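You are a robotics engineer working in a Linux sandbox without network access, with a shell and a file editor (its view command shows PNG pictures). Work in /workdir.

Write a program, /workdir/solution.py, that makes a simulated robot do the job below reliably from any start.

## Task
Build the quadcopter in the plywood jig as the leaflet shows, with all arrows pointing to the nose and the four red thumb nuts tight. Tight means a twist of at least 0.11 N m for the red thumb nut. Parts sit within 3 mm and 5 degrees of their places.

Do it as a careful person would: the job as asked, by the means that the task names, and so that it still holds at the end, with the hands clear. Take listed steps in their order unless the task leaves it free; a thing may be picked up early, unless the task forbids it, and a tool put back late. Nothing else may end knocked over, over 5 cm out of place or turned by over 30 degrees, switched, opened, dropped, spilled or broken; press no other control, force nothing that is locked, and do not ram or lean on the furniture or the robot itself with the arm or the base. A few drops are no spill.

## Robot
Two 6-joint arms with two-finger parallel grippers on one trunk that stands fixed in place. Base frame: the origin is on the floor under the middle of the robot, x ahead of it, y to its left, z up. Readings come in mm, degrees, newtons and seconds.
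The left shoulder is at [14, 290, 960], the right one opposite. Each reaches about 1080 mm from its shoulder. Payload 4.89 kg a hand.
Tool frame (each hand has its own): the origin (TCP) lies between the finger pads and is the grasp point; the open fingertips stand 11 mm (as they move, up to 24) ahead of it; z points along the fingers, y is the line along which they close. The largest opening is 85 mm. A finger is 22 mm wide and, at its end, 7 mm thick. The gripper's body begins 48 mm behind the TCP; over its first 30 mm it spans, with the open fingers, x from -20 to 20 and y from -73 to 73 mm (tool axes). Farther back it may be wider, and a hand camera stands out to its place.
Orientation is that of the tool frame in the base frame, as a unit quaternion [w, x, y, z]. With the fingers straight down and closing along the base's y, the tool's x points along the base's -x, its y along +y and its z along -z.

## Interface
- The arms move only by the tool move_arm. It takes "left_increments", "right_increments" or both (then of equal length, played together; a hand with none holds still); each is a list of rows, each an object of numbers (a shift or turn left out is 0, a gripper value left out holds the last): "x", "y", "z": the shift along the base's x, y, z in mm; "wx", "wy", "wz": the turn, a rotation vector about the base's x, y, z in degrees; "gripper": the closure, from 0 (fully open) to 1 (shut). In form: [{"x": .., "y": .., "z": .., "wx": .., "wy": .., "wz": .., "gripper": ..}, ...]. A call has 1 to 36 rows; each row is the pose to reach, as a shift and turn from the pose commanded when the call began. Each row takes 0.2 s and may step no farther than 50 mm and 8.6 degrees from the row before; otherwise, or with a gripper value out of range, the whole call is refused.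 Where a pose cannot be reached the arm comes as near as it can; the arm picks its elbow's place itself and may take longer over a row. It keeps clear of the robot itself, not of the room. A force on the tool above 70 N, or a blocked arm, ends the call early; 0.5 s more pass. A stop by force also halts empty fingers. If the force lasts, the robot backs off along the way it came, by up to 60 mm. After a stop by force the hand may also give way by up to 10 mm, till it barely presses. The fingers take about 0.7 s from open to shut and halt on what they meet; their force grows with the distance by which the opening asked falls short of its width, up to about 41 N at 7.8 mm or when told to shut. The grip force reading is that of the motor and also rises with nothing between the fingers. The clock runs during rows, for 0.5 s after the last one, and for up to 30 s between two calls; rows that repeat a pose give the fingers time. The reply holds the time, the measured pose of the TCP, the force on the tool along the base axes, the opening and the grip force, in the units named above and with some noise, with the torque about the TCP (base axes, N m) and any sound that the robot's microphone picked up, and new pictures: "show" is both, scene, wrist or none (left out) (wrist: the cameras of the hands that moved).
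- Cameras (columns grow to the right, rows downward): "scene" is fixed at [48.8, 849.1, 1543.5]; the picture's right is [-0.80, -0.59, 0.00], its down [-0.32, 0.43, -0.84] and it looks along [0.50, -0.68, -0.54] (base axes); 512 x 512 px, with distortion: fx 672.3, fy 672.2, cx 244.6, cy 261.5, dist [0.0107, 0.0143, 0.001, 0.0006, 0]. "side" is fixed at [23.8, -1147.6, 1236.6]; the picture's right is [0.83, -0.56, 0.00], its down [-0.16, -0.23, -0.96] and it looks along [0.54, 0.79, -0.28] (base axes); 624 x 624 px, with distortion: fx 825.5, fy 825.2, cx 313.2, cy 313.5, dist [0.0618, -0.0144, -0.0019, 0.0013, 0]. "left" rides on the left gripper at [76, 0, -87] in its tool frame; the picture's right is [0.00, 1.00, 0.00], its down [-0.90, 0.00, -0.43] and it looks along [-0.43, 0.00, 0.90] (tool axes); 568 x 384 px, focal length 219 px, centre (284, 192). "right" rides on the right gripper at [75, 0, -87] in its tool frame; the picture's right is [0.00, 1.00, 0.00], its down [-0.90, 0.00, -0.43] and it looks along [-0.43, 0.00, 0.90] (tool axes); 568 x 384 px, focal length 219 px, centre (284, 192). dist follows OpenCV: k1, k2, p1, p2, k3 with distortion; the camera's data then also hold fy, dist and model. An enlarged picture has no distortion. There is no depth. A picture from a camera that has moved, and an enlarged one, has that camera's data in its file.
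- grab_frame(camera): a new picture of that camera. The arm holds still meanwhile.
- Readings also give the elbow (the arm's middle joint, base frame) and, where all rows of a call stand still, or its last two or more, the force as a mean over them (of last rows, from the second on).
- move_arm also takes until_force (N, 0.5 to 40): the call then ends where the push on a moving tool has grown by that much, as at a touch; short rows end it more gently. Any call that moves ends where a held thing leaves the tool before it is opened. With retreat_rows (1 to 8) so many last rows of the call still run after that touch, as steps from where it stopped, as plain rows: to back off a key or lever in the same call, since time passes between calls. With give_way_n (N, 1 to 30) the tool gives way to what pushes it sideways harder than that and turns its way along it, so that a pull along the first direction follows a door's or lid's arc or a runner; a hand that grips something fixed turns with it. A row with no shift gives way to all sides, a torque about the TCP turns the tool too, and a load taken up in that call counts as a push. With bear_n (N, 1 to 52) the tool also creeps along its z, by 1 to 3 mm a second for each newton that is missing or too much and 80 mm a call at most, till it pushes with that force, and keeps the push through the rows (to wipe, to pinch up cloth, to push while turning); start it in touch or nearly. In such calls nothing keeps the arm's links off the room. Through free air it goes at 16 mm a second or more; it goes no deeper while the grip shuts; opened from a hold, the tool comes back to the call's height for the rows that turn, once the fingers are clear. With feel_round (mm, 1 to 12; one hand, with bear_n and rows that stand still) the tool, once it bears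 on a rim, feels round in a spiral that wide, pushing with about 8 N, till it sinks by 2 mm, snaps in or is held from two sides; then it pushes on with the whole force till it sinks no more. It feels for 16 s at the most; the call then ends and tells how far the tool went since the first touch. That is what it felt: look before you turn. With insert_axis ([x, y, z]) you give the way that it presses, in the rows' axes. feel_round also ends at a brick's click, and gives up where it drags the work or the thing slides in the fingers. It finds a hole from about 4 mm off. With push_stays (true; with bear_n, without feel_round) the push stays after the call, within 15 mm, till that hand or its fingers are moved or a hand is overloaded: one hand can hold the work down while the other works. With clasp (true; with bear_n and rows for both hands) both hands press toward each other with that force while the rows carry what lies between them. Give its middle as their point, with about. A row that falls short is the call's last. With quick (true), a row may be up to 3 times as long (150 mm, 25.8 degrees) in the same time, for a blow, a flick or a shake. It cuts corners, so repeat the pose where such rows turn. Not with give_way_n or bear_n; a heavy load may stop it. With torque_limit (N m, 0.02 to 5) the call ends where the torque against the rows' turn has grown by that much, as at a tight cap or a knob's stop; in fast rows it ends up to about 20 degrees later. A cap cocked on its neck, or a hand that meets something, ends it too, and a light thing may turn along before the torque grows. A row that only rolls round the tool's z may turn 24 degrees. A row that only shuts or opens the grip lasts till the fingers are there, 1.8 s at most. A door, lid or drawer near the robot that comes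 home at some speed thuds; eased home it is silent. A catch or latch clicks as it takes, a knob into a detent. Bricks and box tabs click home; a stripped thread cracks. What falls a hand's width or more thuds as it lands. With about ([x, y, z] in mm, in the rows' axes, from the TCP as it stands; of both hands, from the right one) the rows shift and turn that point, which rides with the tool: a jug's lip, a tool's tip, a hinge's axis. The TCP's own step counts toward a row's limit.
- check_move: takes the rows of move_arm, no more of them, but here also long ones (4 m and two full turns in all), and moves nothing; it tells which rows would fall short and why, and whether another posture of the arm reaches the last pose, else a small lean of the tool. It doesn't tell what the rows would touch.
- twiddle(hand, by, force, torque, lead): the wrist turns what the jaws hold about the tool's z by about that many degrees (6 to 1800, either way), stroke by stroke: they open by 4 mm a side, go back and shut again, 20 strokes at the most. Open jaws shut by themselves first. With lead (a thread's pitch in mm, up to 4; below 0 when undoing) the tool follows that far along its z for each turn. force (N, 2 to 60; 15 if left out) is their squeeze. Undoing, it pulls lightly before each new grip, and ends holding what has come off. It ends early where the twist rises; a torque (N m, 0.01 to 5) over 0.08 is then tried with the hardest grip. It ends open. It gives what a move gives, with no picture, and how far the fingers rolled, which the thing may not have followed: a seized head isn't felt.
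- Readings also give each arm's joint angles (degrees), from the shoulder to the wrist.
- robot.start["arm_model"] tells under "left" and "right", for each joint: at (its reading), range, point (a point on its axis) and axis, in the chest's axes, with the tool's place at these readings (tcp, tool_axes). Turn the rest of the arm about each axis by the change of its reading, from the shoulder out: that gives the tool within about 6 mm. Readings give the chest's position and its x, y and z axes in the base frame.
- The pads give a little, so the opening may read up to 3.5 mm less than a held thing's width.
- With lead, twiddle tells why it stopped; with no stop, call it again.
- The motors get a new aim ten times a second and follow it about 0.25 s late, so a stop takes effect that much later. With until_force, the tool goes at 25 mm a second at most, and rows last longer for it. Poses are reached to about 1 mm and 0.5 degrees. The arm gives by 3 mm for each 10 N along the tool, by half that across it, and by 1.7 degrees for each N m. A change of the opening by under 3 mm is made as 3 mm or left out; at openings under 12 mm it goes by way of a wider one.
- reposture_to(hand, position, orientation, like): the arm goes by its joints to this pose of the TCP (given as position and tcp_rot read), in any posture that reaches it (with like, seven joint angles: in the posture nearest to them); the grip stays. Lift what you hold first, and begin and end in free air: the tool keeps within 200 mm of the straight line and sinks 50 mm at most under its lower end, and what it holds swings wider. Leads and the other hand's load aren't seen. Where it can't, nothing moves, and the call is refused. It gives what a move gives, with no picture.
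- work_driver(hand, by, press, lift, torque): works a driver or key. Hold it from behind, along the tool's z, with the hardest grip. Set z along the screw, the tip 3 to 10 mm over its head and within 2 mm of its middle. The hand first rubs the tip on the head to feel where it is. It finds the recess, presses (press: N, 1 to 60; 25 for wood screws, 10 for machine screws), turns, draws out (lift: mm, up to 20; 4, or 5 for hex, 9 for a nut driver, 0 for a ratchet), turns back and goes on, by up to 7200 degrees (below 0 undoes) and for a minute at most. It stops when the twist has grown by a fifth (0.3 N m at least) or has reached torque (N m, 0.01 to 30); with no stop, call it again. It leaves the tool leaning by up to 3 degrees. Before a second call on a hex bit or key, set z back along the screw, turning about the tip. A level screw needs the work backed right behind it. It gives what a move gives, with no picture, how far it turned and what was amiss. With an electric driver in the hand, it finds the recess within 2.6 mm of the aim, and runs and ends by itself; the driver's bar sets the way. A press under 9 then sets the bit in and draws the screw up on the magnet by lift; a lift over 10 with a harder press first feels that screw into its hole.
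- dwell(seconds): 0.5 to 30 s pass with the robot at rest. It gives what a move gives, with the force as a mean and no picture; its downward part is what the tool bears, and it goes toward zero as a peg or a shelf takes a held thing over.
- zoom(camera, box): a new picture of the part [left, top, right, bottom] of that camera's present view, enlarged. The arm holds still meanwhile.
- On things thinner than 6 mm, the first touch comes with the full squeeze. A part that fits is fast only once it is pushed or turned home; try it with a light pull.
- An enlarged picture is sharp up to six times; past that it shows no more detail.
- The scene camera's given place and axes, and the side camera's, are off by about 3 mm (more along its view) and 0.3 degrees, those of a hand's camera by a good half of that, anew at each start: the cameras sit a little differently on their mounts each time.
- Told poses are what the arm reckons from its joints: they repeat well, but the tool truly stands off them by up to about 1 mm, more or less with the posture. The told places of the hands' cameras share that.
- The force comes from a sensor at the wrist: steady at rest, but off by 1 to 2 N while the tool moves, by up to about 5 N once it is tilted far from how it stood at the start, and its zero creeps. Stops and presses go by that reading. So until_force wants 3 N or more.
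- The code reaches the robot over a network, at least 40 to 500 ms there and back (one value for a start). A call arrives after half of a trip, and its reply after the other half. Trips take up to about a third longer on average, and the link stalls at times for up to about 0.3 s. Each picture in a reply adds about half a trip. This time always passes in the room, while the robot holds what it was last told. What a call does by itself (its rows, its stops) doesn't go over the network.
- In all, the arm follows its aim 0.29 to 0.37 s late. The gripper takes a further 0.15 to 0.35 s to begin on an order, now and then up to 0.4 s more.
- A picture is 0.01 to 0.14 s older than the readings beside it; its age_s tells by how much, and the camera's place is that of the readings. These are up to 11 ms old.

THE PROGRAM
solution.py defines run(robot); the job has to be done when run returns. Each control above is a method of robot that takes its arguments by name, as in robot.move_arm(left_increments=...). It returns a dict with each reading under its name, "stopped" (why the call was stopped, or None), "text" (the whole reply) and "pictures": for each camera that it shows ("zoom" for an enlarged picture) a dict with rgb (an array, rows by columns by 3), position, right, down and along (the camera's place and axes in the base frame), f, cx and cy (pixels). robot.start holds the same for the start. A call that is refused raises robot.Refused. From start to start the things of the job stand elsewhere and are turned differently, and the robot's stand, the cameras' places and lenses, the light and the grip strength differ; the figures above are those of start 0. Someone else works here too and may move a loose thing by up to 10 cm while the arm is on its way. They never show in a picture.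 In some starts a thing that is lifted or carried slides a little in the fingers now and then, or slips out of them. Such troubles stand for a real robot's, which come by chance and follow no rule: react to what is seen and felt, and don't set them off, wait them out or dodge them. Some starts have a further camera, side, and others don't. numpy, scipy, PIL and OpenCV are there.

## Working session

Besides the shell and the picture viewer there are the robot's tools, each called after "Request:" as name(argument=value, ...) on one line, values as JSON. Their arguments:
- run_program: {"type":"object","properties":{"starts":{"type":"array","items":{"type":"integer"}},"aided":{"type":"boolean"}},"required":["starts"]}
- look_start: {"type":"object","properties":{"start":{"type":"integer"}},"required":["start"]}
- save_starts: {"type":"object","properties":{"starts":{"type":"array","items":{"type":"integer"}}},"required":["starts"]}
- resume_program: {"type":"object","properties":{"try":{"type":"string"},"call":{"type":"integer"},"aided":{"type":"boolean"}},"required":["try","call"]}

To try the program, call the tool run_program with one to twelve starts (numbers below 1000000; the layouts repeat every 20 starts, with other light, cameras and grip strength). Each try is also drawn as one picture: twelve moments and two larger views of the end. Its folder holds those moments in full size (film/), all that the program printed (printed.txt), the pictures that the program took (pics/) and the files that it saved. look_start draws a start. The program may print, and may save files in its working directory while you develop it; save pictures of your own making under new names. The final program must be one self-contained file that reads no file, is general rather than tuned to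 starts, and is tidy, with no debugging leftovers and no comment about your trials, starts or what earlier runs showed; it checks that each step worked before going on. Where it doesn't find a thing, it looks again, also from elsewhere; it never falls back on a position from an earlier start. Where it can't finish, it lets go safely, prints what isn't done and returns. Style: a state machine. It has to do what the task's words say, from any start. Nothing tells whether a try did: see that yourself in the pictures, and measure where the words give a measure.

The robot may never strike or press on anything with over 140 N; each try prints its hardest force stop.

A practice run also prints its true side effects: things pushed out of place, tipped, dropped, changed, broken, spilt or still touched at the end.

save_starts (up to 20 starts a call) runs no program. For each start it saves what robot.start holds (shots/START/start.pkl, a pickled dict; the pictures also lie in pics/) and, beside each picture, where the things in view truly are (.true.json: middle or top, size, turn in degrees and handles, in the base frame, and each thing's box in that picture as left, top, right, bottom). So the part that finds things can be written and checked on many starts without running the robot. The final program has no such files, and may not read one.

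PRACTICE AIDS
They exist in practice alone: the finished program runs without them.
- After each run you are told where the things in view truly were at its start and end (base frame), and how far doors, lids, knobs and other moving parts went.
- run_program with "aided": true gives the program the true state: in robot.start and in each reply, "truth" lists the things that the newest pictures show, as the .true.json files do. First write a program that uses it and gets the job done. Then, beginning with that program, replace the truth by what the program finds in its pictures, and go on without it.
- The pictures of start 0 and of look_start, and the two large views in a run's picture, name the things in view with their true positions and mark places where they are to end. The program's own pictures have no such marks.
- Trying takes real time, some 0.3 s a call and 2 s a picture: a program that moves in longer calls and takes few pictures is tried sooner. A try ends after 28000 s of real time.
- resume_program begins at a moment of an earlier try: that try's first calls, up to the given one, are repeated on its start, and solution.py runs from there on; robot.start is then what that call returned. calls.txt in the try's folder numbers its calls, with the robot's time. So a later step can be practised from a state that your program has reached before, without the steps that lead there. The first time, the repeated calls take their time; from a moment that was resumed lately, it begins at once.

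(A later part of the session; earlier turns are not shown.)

View /workdir/v/a.png

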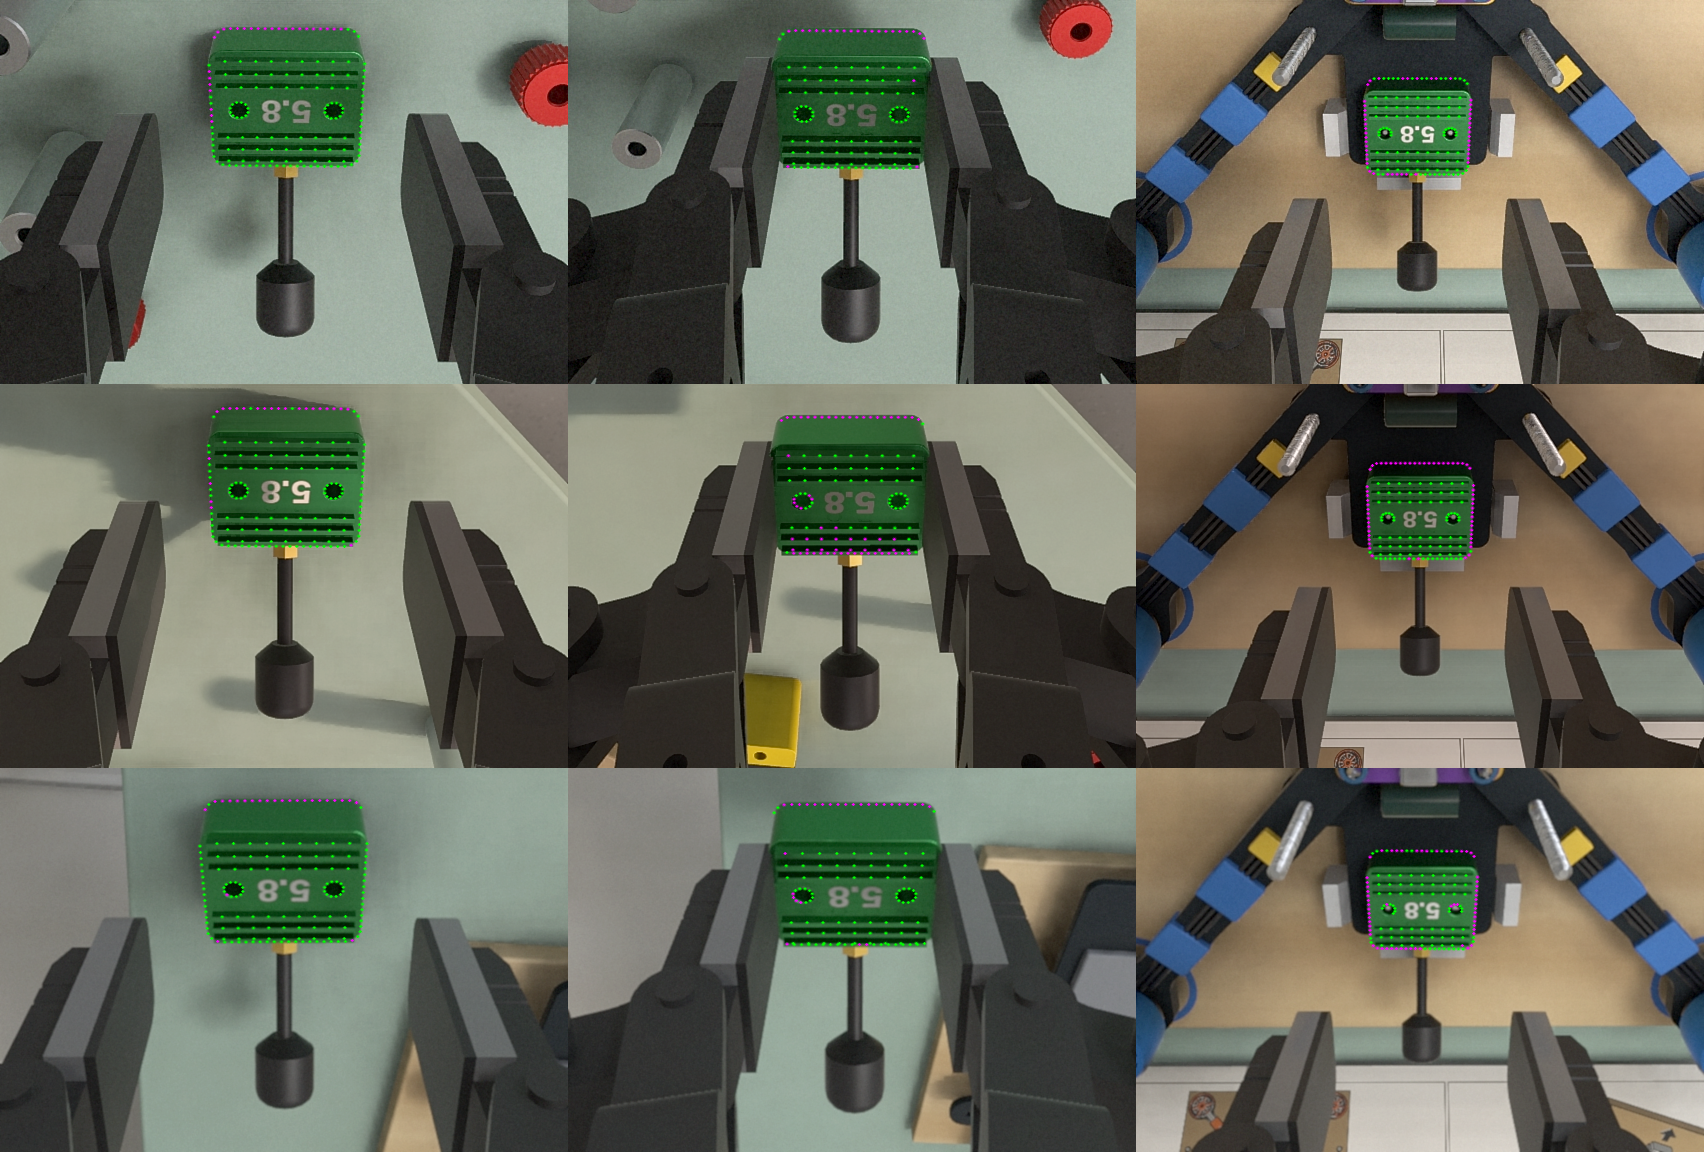

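```bash
cd /workdir && ls && wc -l src/*.py dev/footer.py && cat dev/mk.sh && cat src/10_geometry.py src/20_shapes.py
```

```text
dev
pics
runs
shots
solution.py
src
start0
truth_list.py
v
   84 src/10_geometry.py
  116 src/20_shapes.py
  201 src/30_models.py
  138 src/40_vision.py
  160 src/45_finding.py
  131 src/50_room.py
   93 src/55_planning.py
  150 src/60_bench.py
  103 src/70_hand.py
  311 src/80_builder.py
   98 dev/footer.py
 1585 total
#!/bin/bash
# usage: mk.sh [stop] [resume-log resume-call]   |   mk.sh final
cd /workdir
python - "$@" <<'P'
import sys,glob
src="\n\n\n".join(open(f).read().strip("\n") for f in sorted(glob.glob('src/*.py')))+"\n"
a=sys.argv[1:]
if a[:1]!=['final']:
    src+=f"\n_STOP={a[0] if a else 99}\n_RESUME={(a[1],int(a[2])) if len(a)>2 else None}\n"
    src+="_STATE_NAMES='find_jig survey search_again search_nearby choose approach grasp lift align insert feel_for_pins tighten release put_down check finish recover let_go inspect'\n"+open('dev/footer.py').read()
compile(src,'solution.py','exec'); open('solution.py','w').write(src); print(len(src.split('\n')),'lines')
P
"""Build the quadcopter in its jig.

Lengths are in mm and angles in degrees.  A pose is a 4x4 matrix.  Each part has its own
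frame: origin on its underside, x toward the nose (for an arm: toward the motor), z up.
"""
import functools
import itertools
from collections import Counter, namedtuple

import cv2
import numpy as np
from scipy.spatial.transform import Rotation

# ---------------------------------------------------------------- poses

UP = np.array([0.0, 0.0, 1.0])


def shift(x=0.0, y=0.0, z=0.0):
    pose = np.eye(4)
    pose[:3, 3] = x, y, z
    return pose


def turn(x=0.0, y=0.0, z=0.0):
    """The pose that turns by the rotation vector (x, y, z)."""
    pose = np.eye(4)
    pose[:3, :3] = Rotation.from_rotvec([x, y, z], degrees=True).as_matrix()
    return pose


def level_pose(x, y, z, yaw):
    return shift(x, y, z) @ turn(z=yaw)


def inverse(pose):
    return np.linalg.inv(pose)


def apply(pose, points):
    return np.asarray(points, float) @ pose[:3, :3].T + pose[:3, 3]


def place(pose):
    return pose[:3, 3]


def rotation_vector(pose):
    return Rotation.from_matrix(pose[:3, :3]).as_rotvec(degrees=True)


def nudged(pose, step):
    """The pose shifted by step[:3] and turned about its own origin by step[3:]."""
    result = turn(*step[3:]) @ pose
    result[:3, 3] = place(pose) + step[:3]
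    return result


def difference(pose, origin):
    """The step for which nudged(origin, step) is pose."""
    return np.r_[place(pose) - place(origin), rotation_vector(pose @ inverse(origin))]


def heading(pose):
    return np.degrees(np.arctan2(pose[1, 0], pose[0, 0]))


def lean(pose):
    """The angle between the pose's z and the vertical."""
    return np.degrees(np.arccos(np.clip(pose[2, 2], -1, 1)))


def wrap(angle):
    return (angle + 180) % 360 - 180


def unit(vectors):
    vectors = np.asarray(vectors, float)
    return vectors / np.maximum(np.linalg.norm(vectors, axis=-1, keepdims=True), 1e-9)


def norm(vector):
    return float(np.linalg.norm(vector))

# ---------------------------------------------------------------- shapes

COLOUR = {name: np.array(rgb, float) for name, rgb in {
    "black": (25, 26, 30), "grey": (95, 95, 102), "white": (200, 200, 200),
    "ground": (140, 140, 110), "wood": (165, 130, 85), "orange": (205, 95, 30),
    "blue": (35, 80, 165), "yellow": (200, 165, 30), "gold": (175, 130, 35),
    "purple": (75, 35, 115), "green": (25, 100, 45), "red": (165, 25, 25),
    "bench": (120, 150, 130), "paper": (190, 160, 170)}.items()}

Edges = namedtuple("Edges", "points tangents walls contrast slants")
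# From where an edge counts: a range of the sine of the angle at which its wall shows.
ALWAYS, WALL_HIDDEN, WALL_IN_VIEW = (-1.0, 1.0), (-1.0, 0.1), (0.3, 1.0)


def arc(x, y, radius, start=0, end=360):
    angles = np.radians(np.linspace(start, end, max(4, int(abs(end - start) / 12))))
    return [(x + radius * np.cos(a), y + radius * np.sin(a)) for a in angles]


def rectangle(x0, x1, y0, y1):
    return [(x1, y0), (x1, y1), (x0, y1), (x0, y0), (x1, y0)]


def rounded(x, y, radius):
    """A rectangle about the origin with half sides x and y and round corners."""
    a, b = x - radius, y - radius
    return mirrored(arc(a, b, radius, 0, 90) + arc(-a, b, radius, 90, 180))


def arrow(tail, neck, tip, shaft, head):
    return mirrored([(tip, 0), (neck, head), (neck, shaft), (tail, shaft)])


def mirrored(left_half):
    """A closed outline from its left half, which runs from the nose to the tail."""
    return left_half + [(x, -y) for x, y in reversed(left_half)] + left_half[:1]


def corners(x, y):
    return [(x, y), (-x, y), (-x, -y), (x, -y)]


def outline(path, z, inner, outer, wall=0.0, step=1.5, slants=ALWAYS):
    """Edge samples along a path at height z with the colour `inner` to its left.

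    `wall` is how far the inner colour runs down the side, for silhouettes.  With the same
    colour on both sides, any step in colour counts.
    """
    path = np.array(path, float)
    legs = np.diff(path, axis=0)
    lengths = np.linalg.norm(legs, axis=1)
    path, legs, lengths = path[:-1][lengths > 1e-6], legs[lengths > 1e-6], lengths[lengths > 1e-6]
    ends = np.cumsum(lengths)
    count = max(int(round(ends[-1] / step)), 2 if len(legs) == 1 else 12)
    along = (np.arange(count) + 0.5) * ends[-1] / count
    leg = np.searchsorted(ends, along)
    tangents = unit(legs[leg])
    points = path[leg] + tangents * (along - ends[leg] + lengths[leg])[:, None]
    return Edges(np.c_[points, np.full(count, z)], np.c_[tangents, np.zeros(count)], np.full(count, float(wall)),
                 np.tile(unit(COLOUR[inner] - COLOUR[outer]), (count, 1)), np.tile(slants, (count, 1)))


def hole(x, y, radius, z, around, within, wall=0.0):
    return outline(arc(x, y, radius, 360, 0), z, around, within, wall, step=1.0)


def flanks(left_path, z, inner, outer, wall=0.0):
    """An open outline on the left side, running tailward, and its mirror image."""
    right_path = [(x, -y) for x, y in reversed(left_path)]
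    return joined([outline(path, z, inner, outer, wall) for path in (left_path, right_path)])


def moved(edges, pose):
    return edges._replace(points=apply(pose, edges.points), tangents=edges.tangents @ pose[:3, :3].T)


def joined(pieces):
    return Edges(*(np.concatenate(column) for column in zip(*pieces)))


def spots(xs, ys, z):
    """A grid of points at height z, mirrored to both sides."""
    return np.array([(x, side * y, z) for x in xs for y in ys for side in (1, -1)], float)


def ring_spots(x, radius, z):
    return np.array([(a, b, z) for a, b in arc(x, 0, radius)[::3]])


def block(x0, x1, y0, y1, z0, z1):
    return [[x0, y0, z0], [x1, y1, z1]]


def column(x, y, radius, z0, z1):
    return block(x - radius, x + radius, y - radius, y + radius, z0, z1)


def drum(x, y, radius, z0, z1):
    """Two crossed blocks that enclose an upright cylinder more closely than one."""
    return [block(x - a, x + a, y - b, y + b, z0, z1) for a, b in itertools.permutations((radius, 0.71 * radius))]


def hidden(eye, points, bodies):
    """Which points a body hides from the eye.  A body is (pose, blocks)."""
    result = np.zeros(len(points), bool)
    for pose, blocks in bodies:
        local = inverse(pose)
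        start = apply(local, eye)
        rays = apply(local, points) - start
        rays[np.abs(rays) < 1e-9] = 1e-9
        crossings = (np.asarray(blocks)[:, :, None, :] - start) / rays
        enter, leave = crossings.min(1).max(2), crossings.max(1).min(2)
        short_of_point = 1 - 0.5 / np.linalg.norm(rays, axis=1)
        result |= ((enter < leave) & (enter < short_of_point) & (leave > 0)).any(0)
    return result
```

```bash
cd /workdir && cat src/30_models.py src/40_vision.py
```

```text
# ---------------------------------------------------------------- the gripper

WIDE_OPEN, FINGER_WIDTH = 85.0, 22.0
FINGERS_DOWN = turn(y=180)
# The camera, the box opposite it and the wrist, in the tool frame.
HAND_BLOCKS = [block(38, 98, -14, 14, -125, -80), block(-57, -38, -23, 23, -140, -77), block(-62, 62, -62, 62, -305, -185)]


def fingertip_lead(opening):
    """How far the fingertips stand ahead of the TCP."""
    return np.sqrt(57.5 ** 2 - (opening / 2 - 5.5) ** 2) - 33.1


def gripper_blocks(opening, margin=0.0):
    """The palm, the fingers and their linkage in the tool frame."""
    tip, inner = fingertip_lead(opening), opening / 2
    blocks = [block(-38, 38, -38, 38, -190, -75), block(-20, 20, -20, 20, -75, -48)]
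    for x, near, far, z0, z1 in ((11, inner, inner + 7.5, tip - 38, tip),
                                 (9, inner + 6, inner + 14, tip - 38, tip - 17),
                                 (13.5, inner + 1, inner + 27, tip - 55, tip - 36),
                                 (20, min(inner, 14), max(inner + 31, 62), -90, tip - 46)):
        blocks += [block(-x, x, near, far, z0, z1), block(-x, x, -far, -near, z0, z1)]
    return np.array(blocks, float) + np.array([[-margin], [margin]])


def open_gripper_edges():
    """Straight edges of the open pads and of the palm, as the hand's camera sees them."""
    dark_on_left = [((-10.39, -42.44, -24.77), (-11.11, -42.79, 4.53)), ((-6.18, -42.82, 11.96), (5.15, -42.68, 11.63)),
                    ((9.53, -43.66, 10.26), (9.10, -50.05, 10.92)), ((11.14, -44.10, 5.29), (11.15, -44.10, -24.85)),
                    ((10.91, -49.39, -24.60), (11.15, -49.21, 5.19)), ((10.77, -7.81, -48.20), (10.85, -14.85, -48.25)),
                    ((10.65, -0.53, -50.09), (10.66, -6.84, -48.41)), ((10.36, -15.38, -48.60), (10.05, -15.46, -50.10))]
    lines = np.array(dark_on_left)
    lines = np.concatenate([lines, lines[:, ::-1] * [1, -1, 1]])
    starts, legs = lines[:, :1], lines[:, 1:] - lines[:, :1]
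    points = (starts + legs * np.linspace(0.04, 0.96, 12)[:, None]).reshape(-1, 3)
    return Edges(points, np.repeat(unit(legs[:, 0]), 12, axis=0), np.zeros(len(points)),
                 np.tile(unit([-1, -1, -1]), (len(points), 1)), np.tile(ALWAYS, (len(points), 1)))


# ---------------------------------------------------------------- the jig and the parts

# edges: for measuring.  blocks: the room it takes.  looks: (colour, points) pairs for finding
# it, where "-colour" means any other colour.
Model = namedtuple("Model", "edges blocks looks round", defaults=[False])

STUDS, POSTS, RINGS = corners(32, 32), corners(15.25, 15.25), corners(106.07, 106.07)
STUD_TOP, POST_TOP, PIN_TOP = 49.0, 32.5, 17.5
POD_X, TRANSMITTER_X = 63.0, -61.0
BOARD_THICKNESS, RAIL_TOP = 12.0, 8.0
PLATE_THICKNESS, BEAM_THICKNESS, DECK_THICKNESS = 2.5, 6.0, 2.0
ESC_HEIGHT, SPACER_HEIGHT, NUT_HEIGHT = 11.0, 30.0, 12.0

JIG = Model(
    joined([outline(arc(x, y, 20.85), 0, "orange" if x > 0 else "blue", "wood", step=3) for x, y in RINGS]
           + [outline(arc(x, y, 17.97), 0, "wood", "orange" if x > 0 else "blue", step=3) for x, y in RINGS]
           + [outline(arrow(90, 106.5, 121, 4, 11.6), 0, "black", "wood")]),
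    [block(-128, 128, -128, 128, -BOARD_THICKNESS, 0), block(-78, 78, -17, 17, 0, RAIL_TOP),
     block(78.3, 85.3, -14, 14, 0, 14), block(-85.3, -78.3, -14, 14, 0, 14),
     block(58, 73, 18.3, 25.3, 0, 14), block(58, 73, -25.3, -18.3, 0, 14),
     block(-73, -58, 23.3, 30.3, 0, 14), block(-73, -58, -30.3, -23.3, 0, 14)],
    [("white", spots(range(-72, 73, 12), (0, 12), RAIL_TOP)), ("wood", spots(range(-45, 46, 15), (28, 40), 0)),
     ("wood", spots((-120, -95, 95), (25, 45), 0)), ("black", spots((96, 103, 109, 112), (1.5,), 0)),
     ("-wood", spots((-140, 140), (0, 40, 80), -BOARD_THICKNESS))])


def eared_edges(left_nose, z):
    """The outline that the stud plate and the deck share, but for the nose."""
    ears = [flanks([(x + 7.9, 26)] + arc(x, 32, 7.9, 0, 180) + [(x - 7.9, 26)], z, "black", "ground", z) for x in (32, -32)]
    sides = [flanks(path, z, "black", "ground", z) for path in (
        [(77.9, 0)] + left_nose, [(21, 22.9), (-21, 22.9)], [(-43, 22.9)] + arc(-73.9, 18.9, 4, 90, 180) + [(-77.9, 0)])]
    return ears + sides


def eared_blocks(z):
    return [block(-78, 78, -23, 23, 0, z), block(24, 40, -40, 40, 0, z), block(-40, -24, -40, 40, 0, z)]


BESIDE_EARS = np.r_[spots((-70, -50, -12, 0, 12, 50, 70), (29,), 1), spots((-84, 84), (0, 12), 1)]

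PLATE = Model(
    joined(eared_edges(arc(73.9, 13.9, 4, 0, 90) + [(52, 17.9), (46, 22.9), (43, 22.9)], PLATE_THICKNESS)
           + [outline(arrow(32.9, 39.4, 47.5, 2.3, 6), PLATE_THICKNESS, "white", "black", step=1)]),
    eared_blocks(PLATE_THICKNESS) + [column(x, y, 2, 0, STUD_TOP) for x, y in STUDS]
    + [column(x, y, 1.5, 0, POST_TOP) for x, y in POSTS]
    + [column(x, y, 1.5, 0, PIN_TOP) for x, y in ((POD_X, 13), (POD_X, -13), (TRANSMITTER_X, 10), (TRANSMITTER_X, -10))],
    [("black", spots((-72, -50, -30, -5, 5, 25, 56, 72), (3, 13), 2)), ("black", spots((-32, 32), (26, 36), 2)),
     ("white", spots((36, 40, 42), (0.5,), 2.5)), ("-black", BESIDE_EARS)])

DECK = Model(
    joined(eared_edges(arc(73.9, 18.9, 4, 0, 90) + [(43, 22.9)], DECK_THICKNESS)
           + [hole(x, y, 2.3, DECK_THICKNESS, "black", "ground", DECK_THICKNESS) for x, y in STUDS]
           + [outline(rectangle(-54.8, 54.8, -17.8, 17.8), 4.6, "grey", "black", step=3)]),
    eared_blocks(DECK_THICKNESS) + [block(-55, 55, -18, 18, 0, 5)],
    [("black", spots((-73, -61, 61, 73), (4, 16), 2)), ("black", spots((-32, 32), (25, 37), 2)),
     ("grey", spots(range(-48, 49, 16), (3, 13), 5)), ("-black", BESIDE_EARS)])


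def motor_arm(colour):
    """An arm's origin is where the middle of the quadcopter will be."""
    top = BEAM_THICKNESS - 0.2
    sides = [flanks(path, top, "black", "ground", top) for path in (
        [(102, 6.55), (90.5, 6.8)], [(72, 7.1), (50, 7.5), (18, 7.3)], [(14.55, 4.5), (14.55, 0)])]
    holes = [hole(21.57, 0, 1.85, top, "black", "ground", top), hole(45.25, 0, 2.2, top, "black", "ground", top)]
    bands = [outline(rectangle(x, x + 15.5, -7.2, 7.2), 7.6, colour, "black", slants=WALL_HIDDEN) for x in (73.45, 103.45)]
    plug = outline(rectangle(57.2, 65.1, -4.6, 4.6), 8.15, "yellow", "black", step=1, slants=WALL_HIDDEN)
    return Model(
        joined(sides + holes + bands + [plug, outline(arc(150, 0, 16), 25.5, colour, "grey", step=4, slants=WALL_HIDDEN)]),
        [block(14.5, 135, -7.5, 7.5, 0, top), block(57, 119, -7.2, 7.2, 0, 8), *drum(150, 0, 16.5, -10.5, 26),
         column(150, 0, 3, 26, 40)],
        [(colour, spots((77, 85, 107, 115), (3.5,), 7.5)), (colour, ring_spots(150, 14, 25.5)),
         ("black", spots((19, 29, 37, 52), (3.5,), top)), ("yellow", spots((61,), (1,), 8.2)),
         ("-black", np.r_[spots((20, 40, 60, 96), (14,), top), spots((7,), (2,), top)])])


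ESC = Model(
    joined([outline(arrow(-9, -1, 9, 2.7, 7.4), 9.6, "black", "gold", step=1)]
           + [outline(arc(x, y, 3.35), 10.4, "blue", "gold", step=1) for x, y in POSTS]
           + [hole(x, y, 1.8, 10.4, "blue", "black") for x, y in POSTS]),
    [block(-21, 21, -21, 21, 0, 10.5), block(-31, -21, -10, 10, 0, 10)],
    [("gold", np.r_[spots((-9, 0, 9), (11, 18), 10), spots((13, 18), (3, 8), 10)]),
     ("black", spots((-7, -3, 1, 4), (0.5,), 10)), ("-gold", spots((-15.25, 15.25), (15.25,), 10)),
     ("black", spots((-26,), (2, 6), 8)), ("-gold", np.r_[spots((-12, 12), (29,), 5), spots((29,), (4, 14), 5)])])

FLIGHT_CONTROLLER = Model(
    joined([outline(arrow(-4.6, 1.45, 8.7, 2.1, 5.2), 7.5, "white", "black", step=1)]
           + [hole(x, y, 1.8, 8.3, "blue", "black") for x, y in POSTS]
           + [outline(rectangle(-11.3, 11.3, y, y + 4.5), 8.15, "white", "purple", 3.7) for y in (15, -19.5)]),
    [block(-19.5, 19.5, -19.5, 19.5, 0, 8.5)],
    [("purple", np.r_[spots((13,), (1, 7), 4.5), spots((-10, -17), (8.5,), 4.5), spots((-9, 9), (12.5,), 4.5)]),
     ("white", spots((-8, 0, 8), (17.2,), 8)), ("white", spots((-2, 1, 3), (0.3,), 7.5)),
     ("-purple", spots((-15,), (1, 2), 7.5)), ("-purple", np.r_[spots((-12, 12), (26,), 4), spots((-26, 26), (8,), 4)])])

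POD = Model(
    joined([flanks([(10, 8.95), (-10, 8.95)], 24.6, "black", "yellow"),
            flanks([(11, 10)] + rounded(11, 17.5, 3.5)[:14] + [(-11, 10)], 24.4, "yellow", "ground", 24.4)]
           + [hole(0, y, 1.9, 24.5, "yellow", "black") for y in (13, -13)]),
    [block(-11, 11, -17.5, 17.5, 0, 24.5), block(11, 22, -7, 7, 8, 23)],
    [("yellow", spots((-7, -4, 4, 7), (11.5, 15), 24.5)), ("black", spots((-8, 0, 8), (2, 6), 24.5)),
     ("black", spots((15, 18), (1, 3), 20)), ("-black", spots((-17,), (1, 4), 20))])

TRANSMITTER = Model(
    joined([outline(rounded(14.5, 15.9, 3), 11.4, "green", "ground", 10.2)]
           + [hole(0, y, 1.9, 11.5, "green", "black") for y in (10, -10)]),
    [block(-14, 14, -16, 16, 0, 11.5), block(-36, -14, -3, 3, 4, 22), block(-49, -34, -6, 6, 16, 31)],
    [("green", spots((-10, -6, 6, 10), (4, 12), 11.4)), ("black", spots((-44, -40), (0, 2), 26)),
     ("-green", np.r_[spots((-8, 8), (25,), 6), spots((23,), (3, 11), 6)])])

SPACER = Model(
    joined([hole(0, 0, 2.2, SPACER_HEIGHT, "white", "black"),
            outline(arc(0, 0, 5.8), SPACER_HEIGHT, "grey", "grey", step=1.5)]),
    [column(0, 0, 6, 0, SPACER_HEIGHT)],
    [("steel", ring_spots(0, 4.3, SPACER_HEIGHT)), ("pit", spots((0,), (0,), SPACER_HEIGHT)),
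     ("-steel", ring_spots(0, 11, SPACER_HEIGHT)), ("-black", ring_spots(0, 11, SPACER_HEIGHT))], round=True)

NUT = Model(
    joined([hole(0, 0, 2.6, NUT_HEIGHT - 0.1, "red", "black"),
            outline(arc(0, 0, 7.8), NUT_HEIGHT - 0.5, "red", "ground", 8.2, step=1)]),
    [column(0, 0, 8, 0, NUT_HEIGHT)],
    [("red", ring_spots(0, 5.2, NUT_HEIGHT)), ("-red", ring_spots(0, 15, NUT_HEIGHT / 2)),
     ("pit", spots((0,), (0,), NUT_HEIGHT))], round=True)

MODELS = {"stud plate": PLATE, "orange arm": motor_arm("orange"), "blue arm": motor_arm("blue"),
          "speed controller": ESC, "flight controller": FLIGHT_CONTROLLER, "video transmitter": TRANSMITTER,
          "camera pod": POD, "spacer": SPACER, "battery deck": DECK, "thumb nut": NUT}
COUNTS = {kind: 1 for kind in MODELS} | {"orange arm": 2, "blue arm": 2, "spacer": 4, "thumb nut": 4}
# These may lie on a tray, a ledge or a slant: their usual height over the bench.
LONG_PARTS = {"stud plate": 13, "orange arm": 16, "blue arm": 16, "battery deck": 14}

# The leaflet leans behind the jig.  Its origin is the middle of its foot, with x down the sheet.
LEAFLET = Model(
    joined([outline([(0, -212), (0, 212)], 0, "paper", "bench", step=6),
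            outline([(0, 212), (-200, 212)], 0, "paper", "bench", step=3)]),
    [block(-305, 0, -214, 214, -200, 2)], [])
# In the jig's frame: the bench, the wall behind it and the test rig to the left.
FURNITURE = [block(-350, 205, -700, 455, -60, -BOARD_THICKNESS), block(-600, -345, -700, 700, -60, 600),
             block(-345, -100, -700, -385, -60, 110)]

# ---------------------------------------------------------------- the leaflet's steps

# pose: in the stud plate's frame.  rise: how far above its seat the part meets what guides it.
Seat = namedtuple("Seat", "kind pose rise")


def seat(kind, x, y, z, guide_top, yaw=0.0):
    return Seat(kind, level_pose(x, y, z, yaw), guide_top - z)


BEAM_TOP = PLATE_THICKNESS + BEAM_THICKNESS
DECK_LEVEL = BEAM_TOP + SPACER_HEIGHT
STEPS = [
    [seat("stud plate", 0, 0, 0, 6.0)],
    [seat("orange arm" if x > 0 else "blue arm", 0, 0, PLATE_THICKNESS, STUD_TOP, np.degrees(np.arctan2(y, x)))
     for x, y in STUDS],
    [seat("speed controller", 0, 0, BEAM_TOP, POST_TOP)],
    [seat("flight controller", 0, 0, BEAM_TOP + ESC_HEIGHT, POST_TOP)],
    [seat("video transmitter", TRANSMITTER_X, 0, PLATE_THICKNESS, PIN_TOP),
     seat("camera pod", POD_X, 0, PLATE_THICKNESS, PIN_TOP)],
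    [seat("spacer", x, y, BEAM_TOP, STUD_TOP) for x, y in STUDS],
    [seat("battery deck", 0, 0, DECK_LEVEL, STUD_TOP)],
    [seat("thumb nut", x, y, DECK_LEVEL + DECK_THICKNESS, STUD_TOP) for x, y in STUDS]]

# ---------------------------------------------------------------- pictures

CAMERA = shift(75.0, 0.0, -87.2) @ turn(y=-25.46) @ turn(z=90)
PICTURE_SIZE = np.array([568, 384])
FOCAL = 219.4

Fit = namedtuple("Fit", "pose support count")


class View:
    """A hand camera's picture.  `mount` is the camera's true pose in the tool frame."""

    def __init__(self, picture, mount=CAMERA, opening=None):
        u, _, vt = np.linalg.svd(np.array([picture["right"], picture["down"], picture["along"]]).T)
        told = shift(*picture["position"])
        told[:3, :3] = u @ vt
        self.tool = told @ inverse(CAMERA)
        self.camera = self.tool @ mount
        self.fingers = [] if opening is None else [(self.tool, gripper_blocks(opening, margin=1.5))]
        self.focal = picture["f"]
        self.centre = np.array([picture["cx"], picture["cy"]]) - 0.5
        self.rgb = np.asarray(picture["rgb"])
        self.smooth = cv2.GaussianBlur(self.rgb.astype(np.float32), (0, 0), 0.8)

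    @property
    def eye(self):
        return place(self.camera)

    def depth(self, points):
        return np.maximum((points - self.eye) @ self.camera[:3, 2], 1e-3)

    def project(self, points):
        local = (points - self.eye) @ self.camera[:3, :2]
        return self.centre + self.focal * local / self.depth(points)[..., None]

    def rays(self, pixels):
        flat = (np.asarray(pixels, float) - self.centre) / self.focal
        return flat @ self.camera[:3, :2].T + self.camera[:3, 2]

    def on_level(self, pixels, z):
        rays = self.rays(pixels)
        return self.eye + rays * ((z - self.eye[2]) / np.minimum(rays[..., 2:], -1e-3))

    def contains(self, pixels, margin=0):
        size = np.array(self.rgb.shape[1::-1])
        return ((pixels >= margin) & (pixels <= size - 1 - margin)).all(-1)

    def sees(self, points, bodies=(), margin=2):
        seen = self.contains(self.project(points), margin)
        if seen.any():
            seen[seen] = ~hidden(self.eye, points[seen], [*self.fingers, *bodies])
        return seen


def sample(image, pixels):
    pixels = np.clip(pixels, -10, 5000).astype(np.float32)
    return cv2.remap(image, pixels[..., 0], pixels[..., 1], cv2.INTER_LINEAR, borderMode=cv2.BORDER_REPLICATE)


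def match_edges(view, edges, pose, reach, bodies):
    """Look across each visible edge sample, up to `reach` mm, for its step in colour.

    Gives for each sample its place (part frame), the eye, the unit normal of the plane through
    the eye and the step found, and a weight: 0 where there was no step.
    """
    eye = apply(inverse(pose), view.eye)
    outward = np.cross(edges.tangents, UP)
    slant = (unit(eye - edges.points) * outward).sum(1)
    local = edges.points - np.outer(edges.walls * (slant > 0), UP)
    points = apply(pose, local)
    seen = view.sees(points, bodies, margin=4) & (edges.slants[:, 0] <= slant) & (slant <= edges.slants[:, 1])
    if not seen.any():
        return np.zeros((0, 3)), np.zeros((0, 3)), np.zeros((0, 3)), np.zeros(0)
    local, points = local[seen], points[seen]
    pixels = view.project(points)
    along = unit(view.project(points + 0.05 * edges.tangents[seen] @ pose[:3, :3].T) - pixels)
    across = np.c_[along[:, 1], -along[:, 0]]
    scale = view.focal / np.median(view.depth(points))
    span = max(reach * scale, 2.0)
    offsets = np.arange(-span - 1.5, span + 1.6, 0.5)
    lines = pixels[:, None] + offsets[:, None] * across[:, None]
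    side = along[:, None] * min(0.3 * scale, 2.0)
    profile = sum(sample(view.smooth, lines + k * side) for k in (-1, 0, 1)) / 3
    change, offsets, contrast = (profile[:, 4:] - profile[:, :-4]) / 2, offsets[2:-2], edges.contrast[seen, None]
    slope = np.where(contrast.any(2), (change * contrast).sum(2), np.linalg.norm(change, axis=2))
    before, here, after = slope[:, :-2], slope[:, 1:-1], slope[:, 2:]
    peaks = np.where((here >= before) & (here > after), np.maximum(here, 0), 0)
    best = np.argmax(np.sqrt(peaks) * np.exp(-0.5 * (offsets[1:-1] / span) ** 2), axis=1)
    row = np.arange(len(best))
    a, b, c = before[row, best], here[row, best], after[row, best]
    found = pixels + across * (offsets[1 + best] + 0.25 * (a - c) / np.minimum(a - 2 * b + c, -1e-6))[:, None]
    normals = unit(np.cross(view.rays(found), view.rays(found + along)))
    return local, np.tile(view.eye, (len(local), 1)), normals, np.clip((peaks[row, best] - 2.0) / 6.0, 0, 1)


def fit_pieces(pieces, pose, spread, reaches, expected=None, axes=np.eye(3)):
    """Refine a pose so that its edges lie on those in the views.

    A piece is (view, edges, the bodies that may hide them).  `spread` is how far the pose may
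    be expected to lie from `expected`, along and about `axes`.  The fit's support is the share
    of the visible samples that found their edge.
    """
    expected = pose if expected is None else expected
    frame = np.kron(np.eye(2), axes)
    stiffness = frame @ np.diag(1 / np.array(spread, float) ** 2) @ frame.T
    for reach in reaches:
        matches = [match_edges(view, edges, pose, reach, bodies) for view, edges, bodies in pieces]
        local, eyes, normals, weights = (np.concatenate(column) for column in zip(*matches))
        if len(local) < 8:
            return Fit(pose, 0.0, len(local))
        for _ in range(4):
            points = apply(pose, local)
            errors = ((points - eyes) * normals).sum(1)
            slopes = np.c_[normals, np.radians(np.cross(points - place(pose), normals))]
            trust = weights / (1 + (errors / (0.3 * reach)) ** 2) ** 2 / 0.4 ** 2
            step = np.linalg.solve(slopes.T @ (slopes * trust[:, None]) + stiffness,
                                   -slopes.T @ (trust * errors) - stiffness @ difference(pose, expected))
            pose = nudged(pose, step)
    return Fit(pose, float(np.mean((weights > 0.2) & (np.abs(errors) < 0.4))), len(local))


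def fit_edges(edges, pose, views, spread, reaches, bodies=(), **prior):
    return fit_pieces([(view, edges, bodies) for view in views], pose, spread, reaches, **prior)


def camera_mount(pictures):
    """The camera's pose on the hand from pictures of the open fingers, or None."""
    views, edges = [View(picture) for picture in pictures], open_gripper_edges()
    tool = views[0].tool
    fits = []
    for guess in sorted(itertools.product((0, -3, 3), repeat=3), key=norm):
        fits.append(fit_edges(edges, tool @ shift(*guess), views, spread=(3, 3, 3, 0.3, 0.3, 0.3),
                              reaches=(3, 2, 1, 0.6, 0.3, 0.2), expected=tool))
        if fits[-1].support > 0.93:
            break
    best = max(fits, key=lambda fit: fit.support)
    return inverse(best.pose) @ views[0].camera if best.support > 0.8 else None
```

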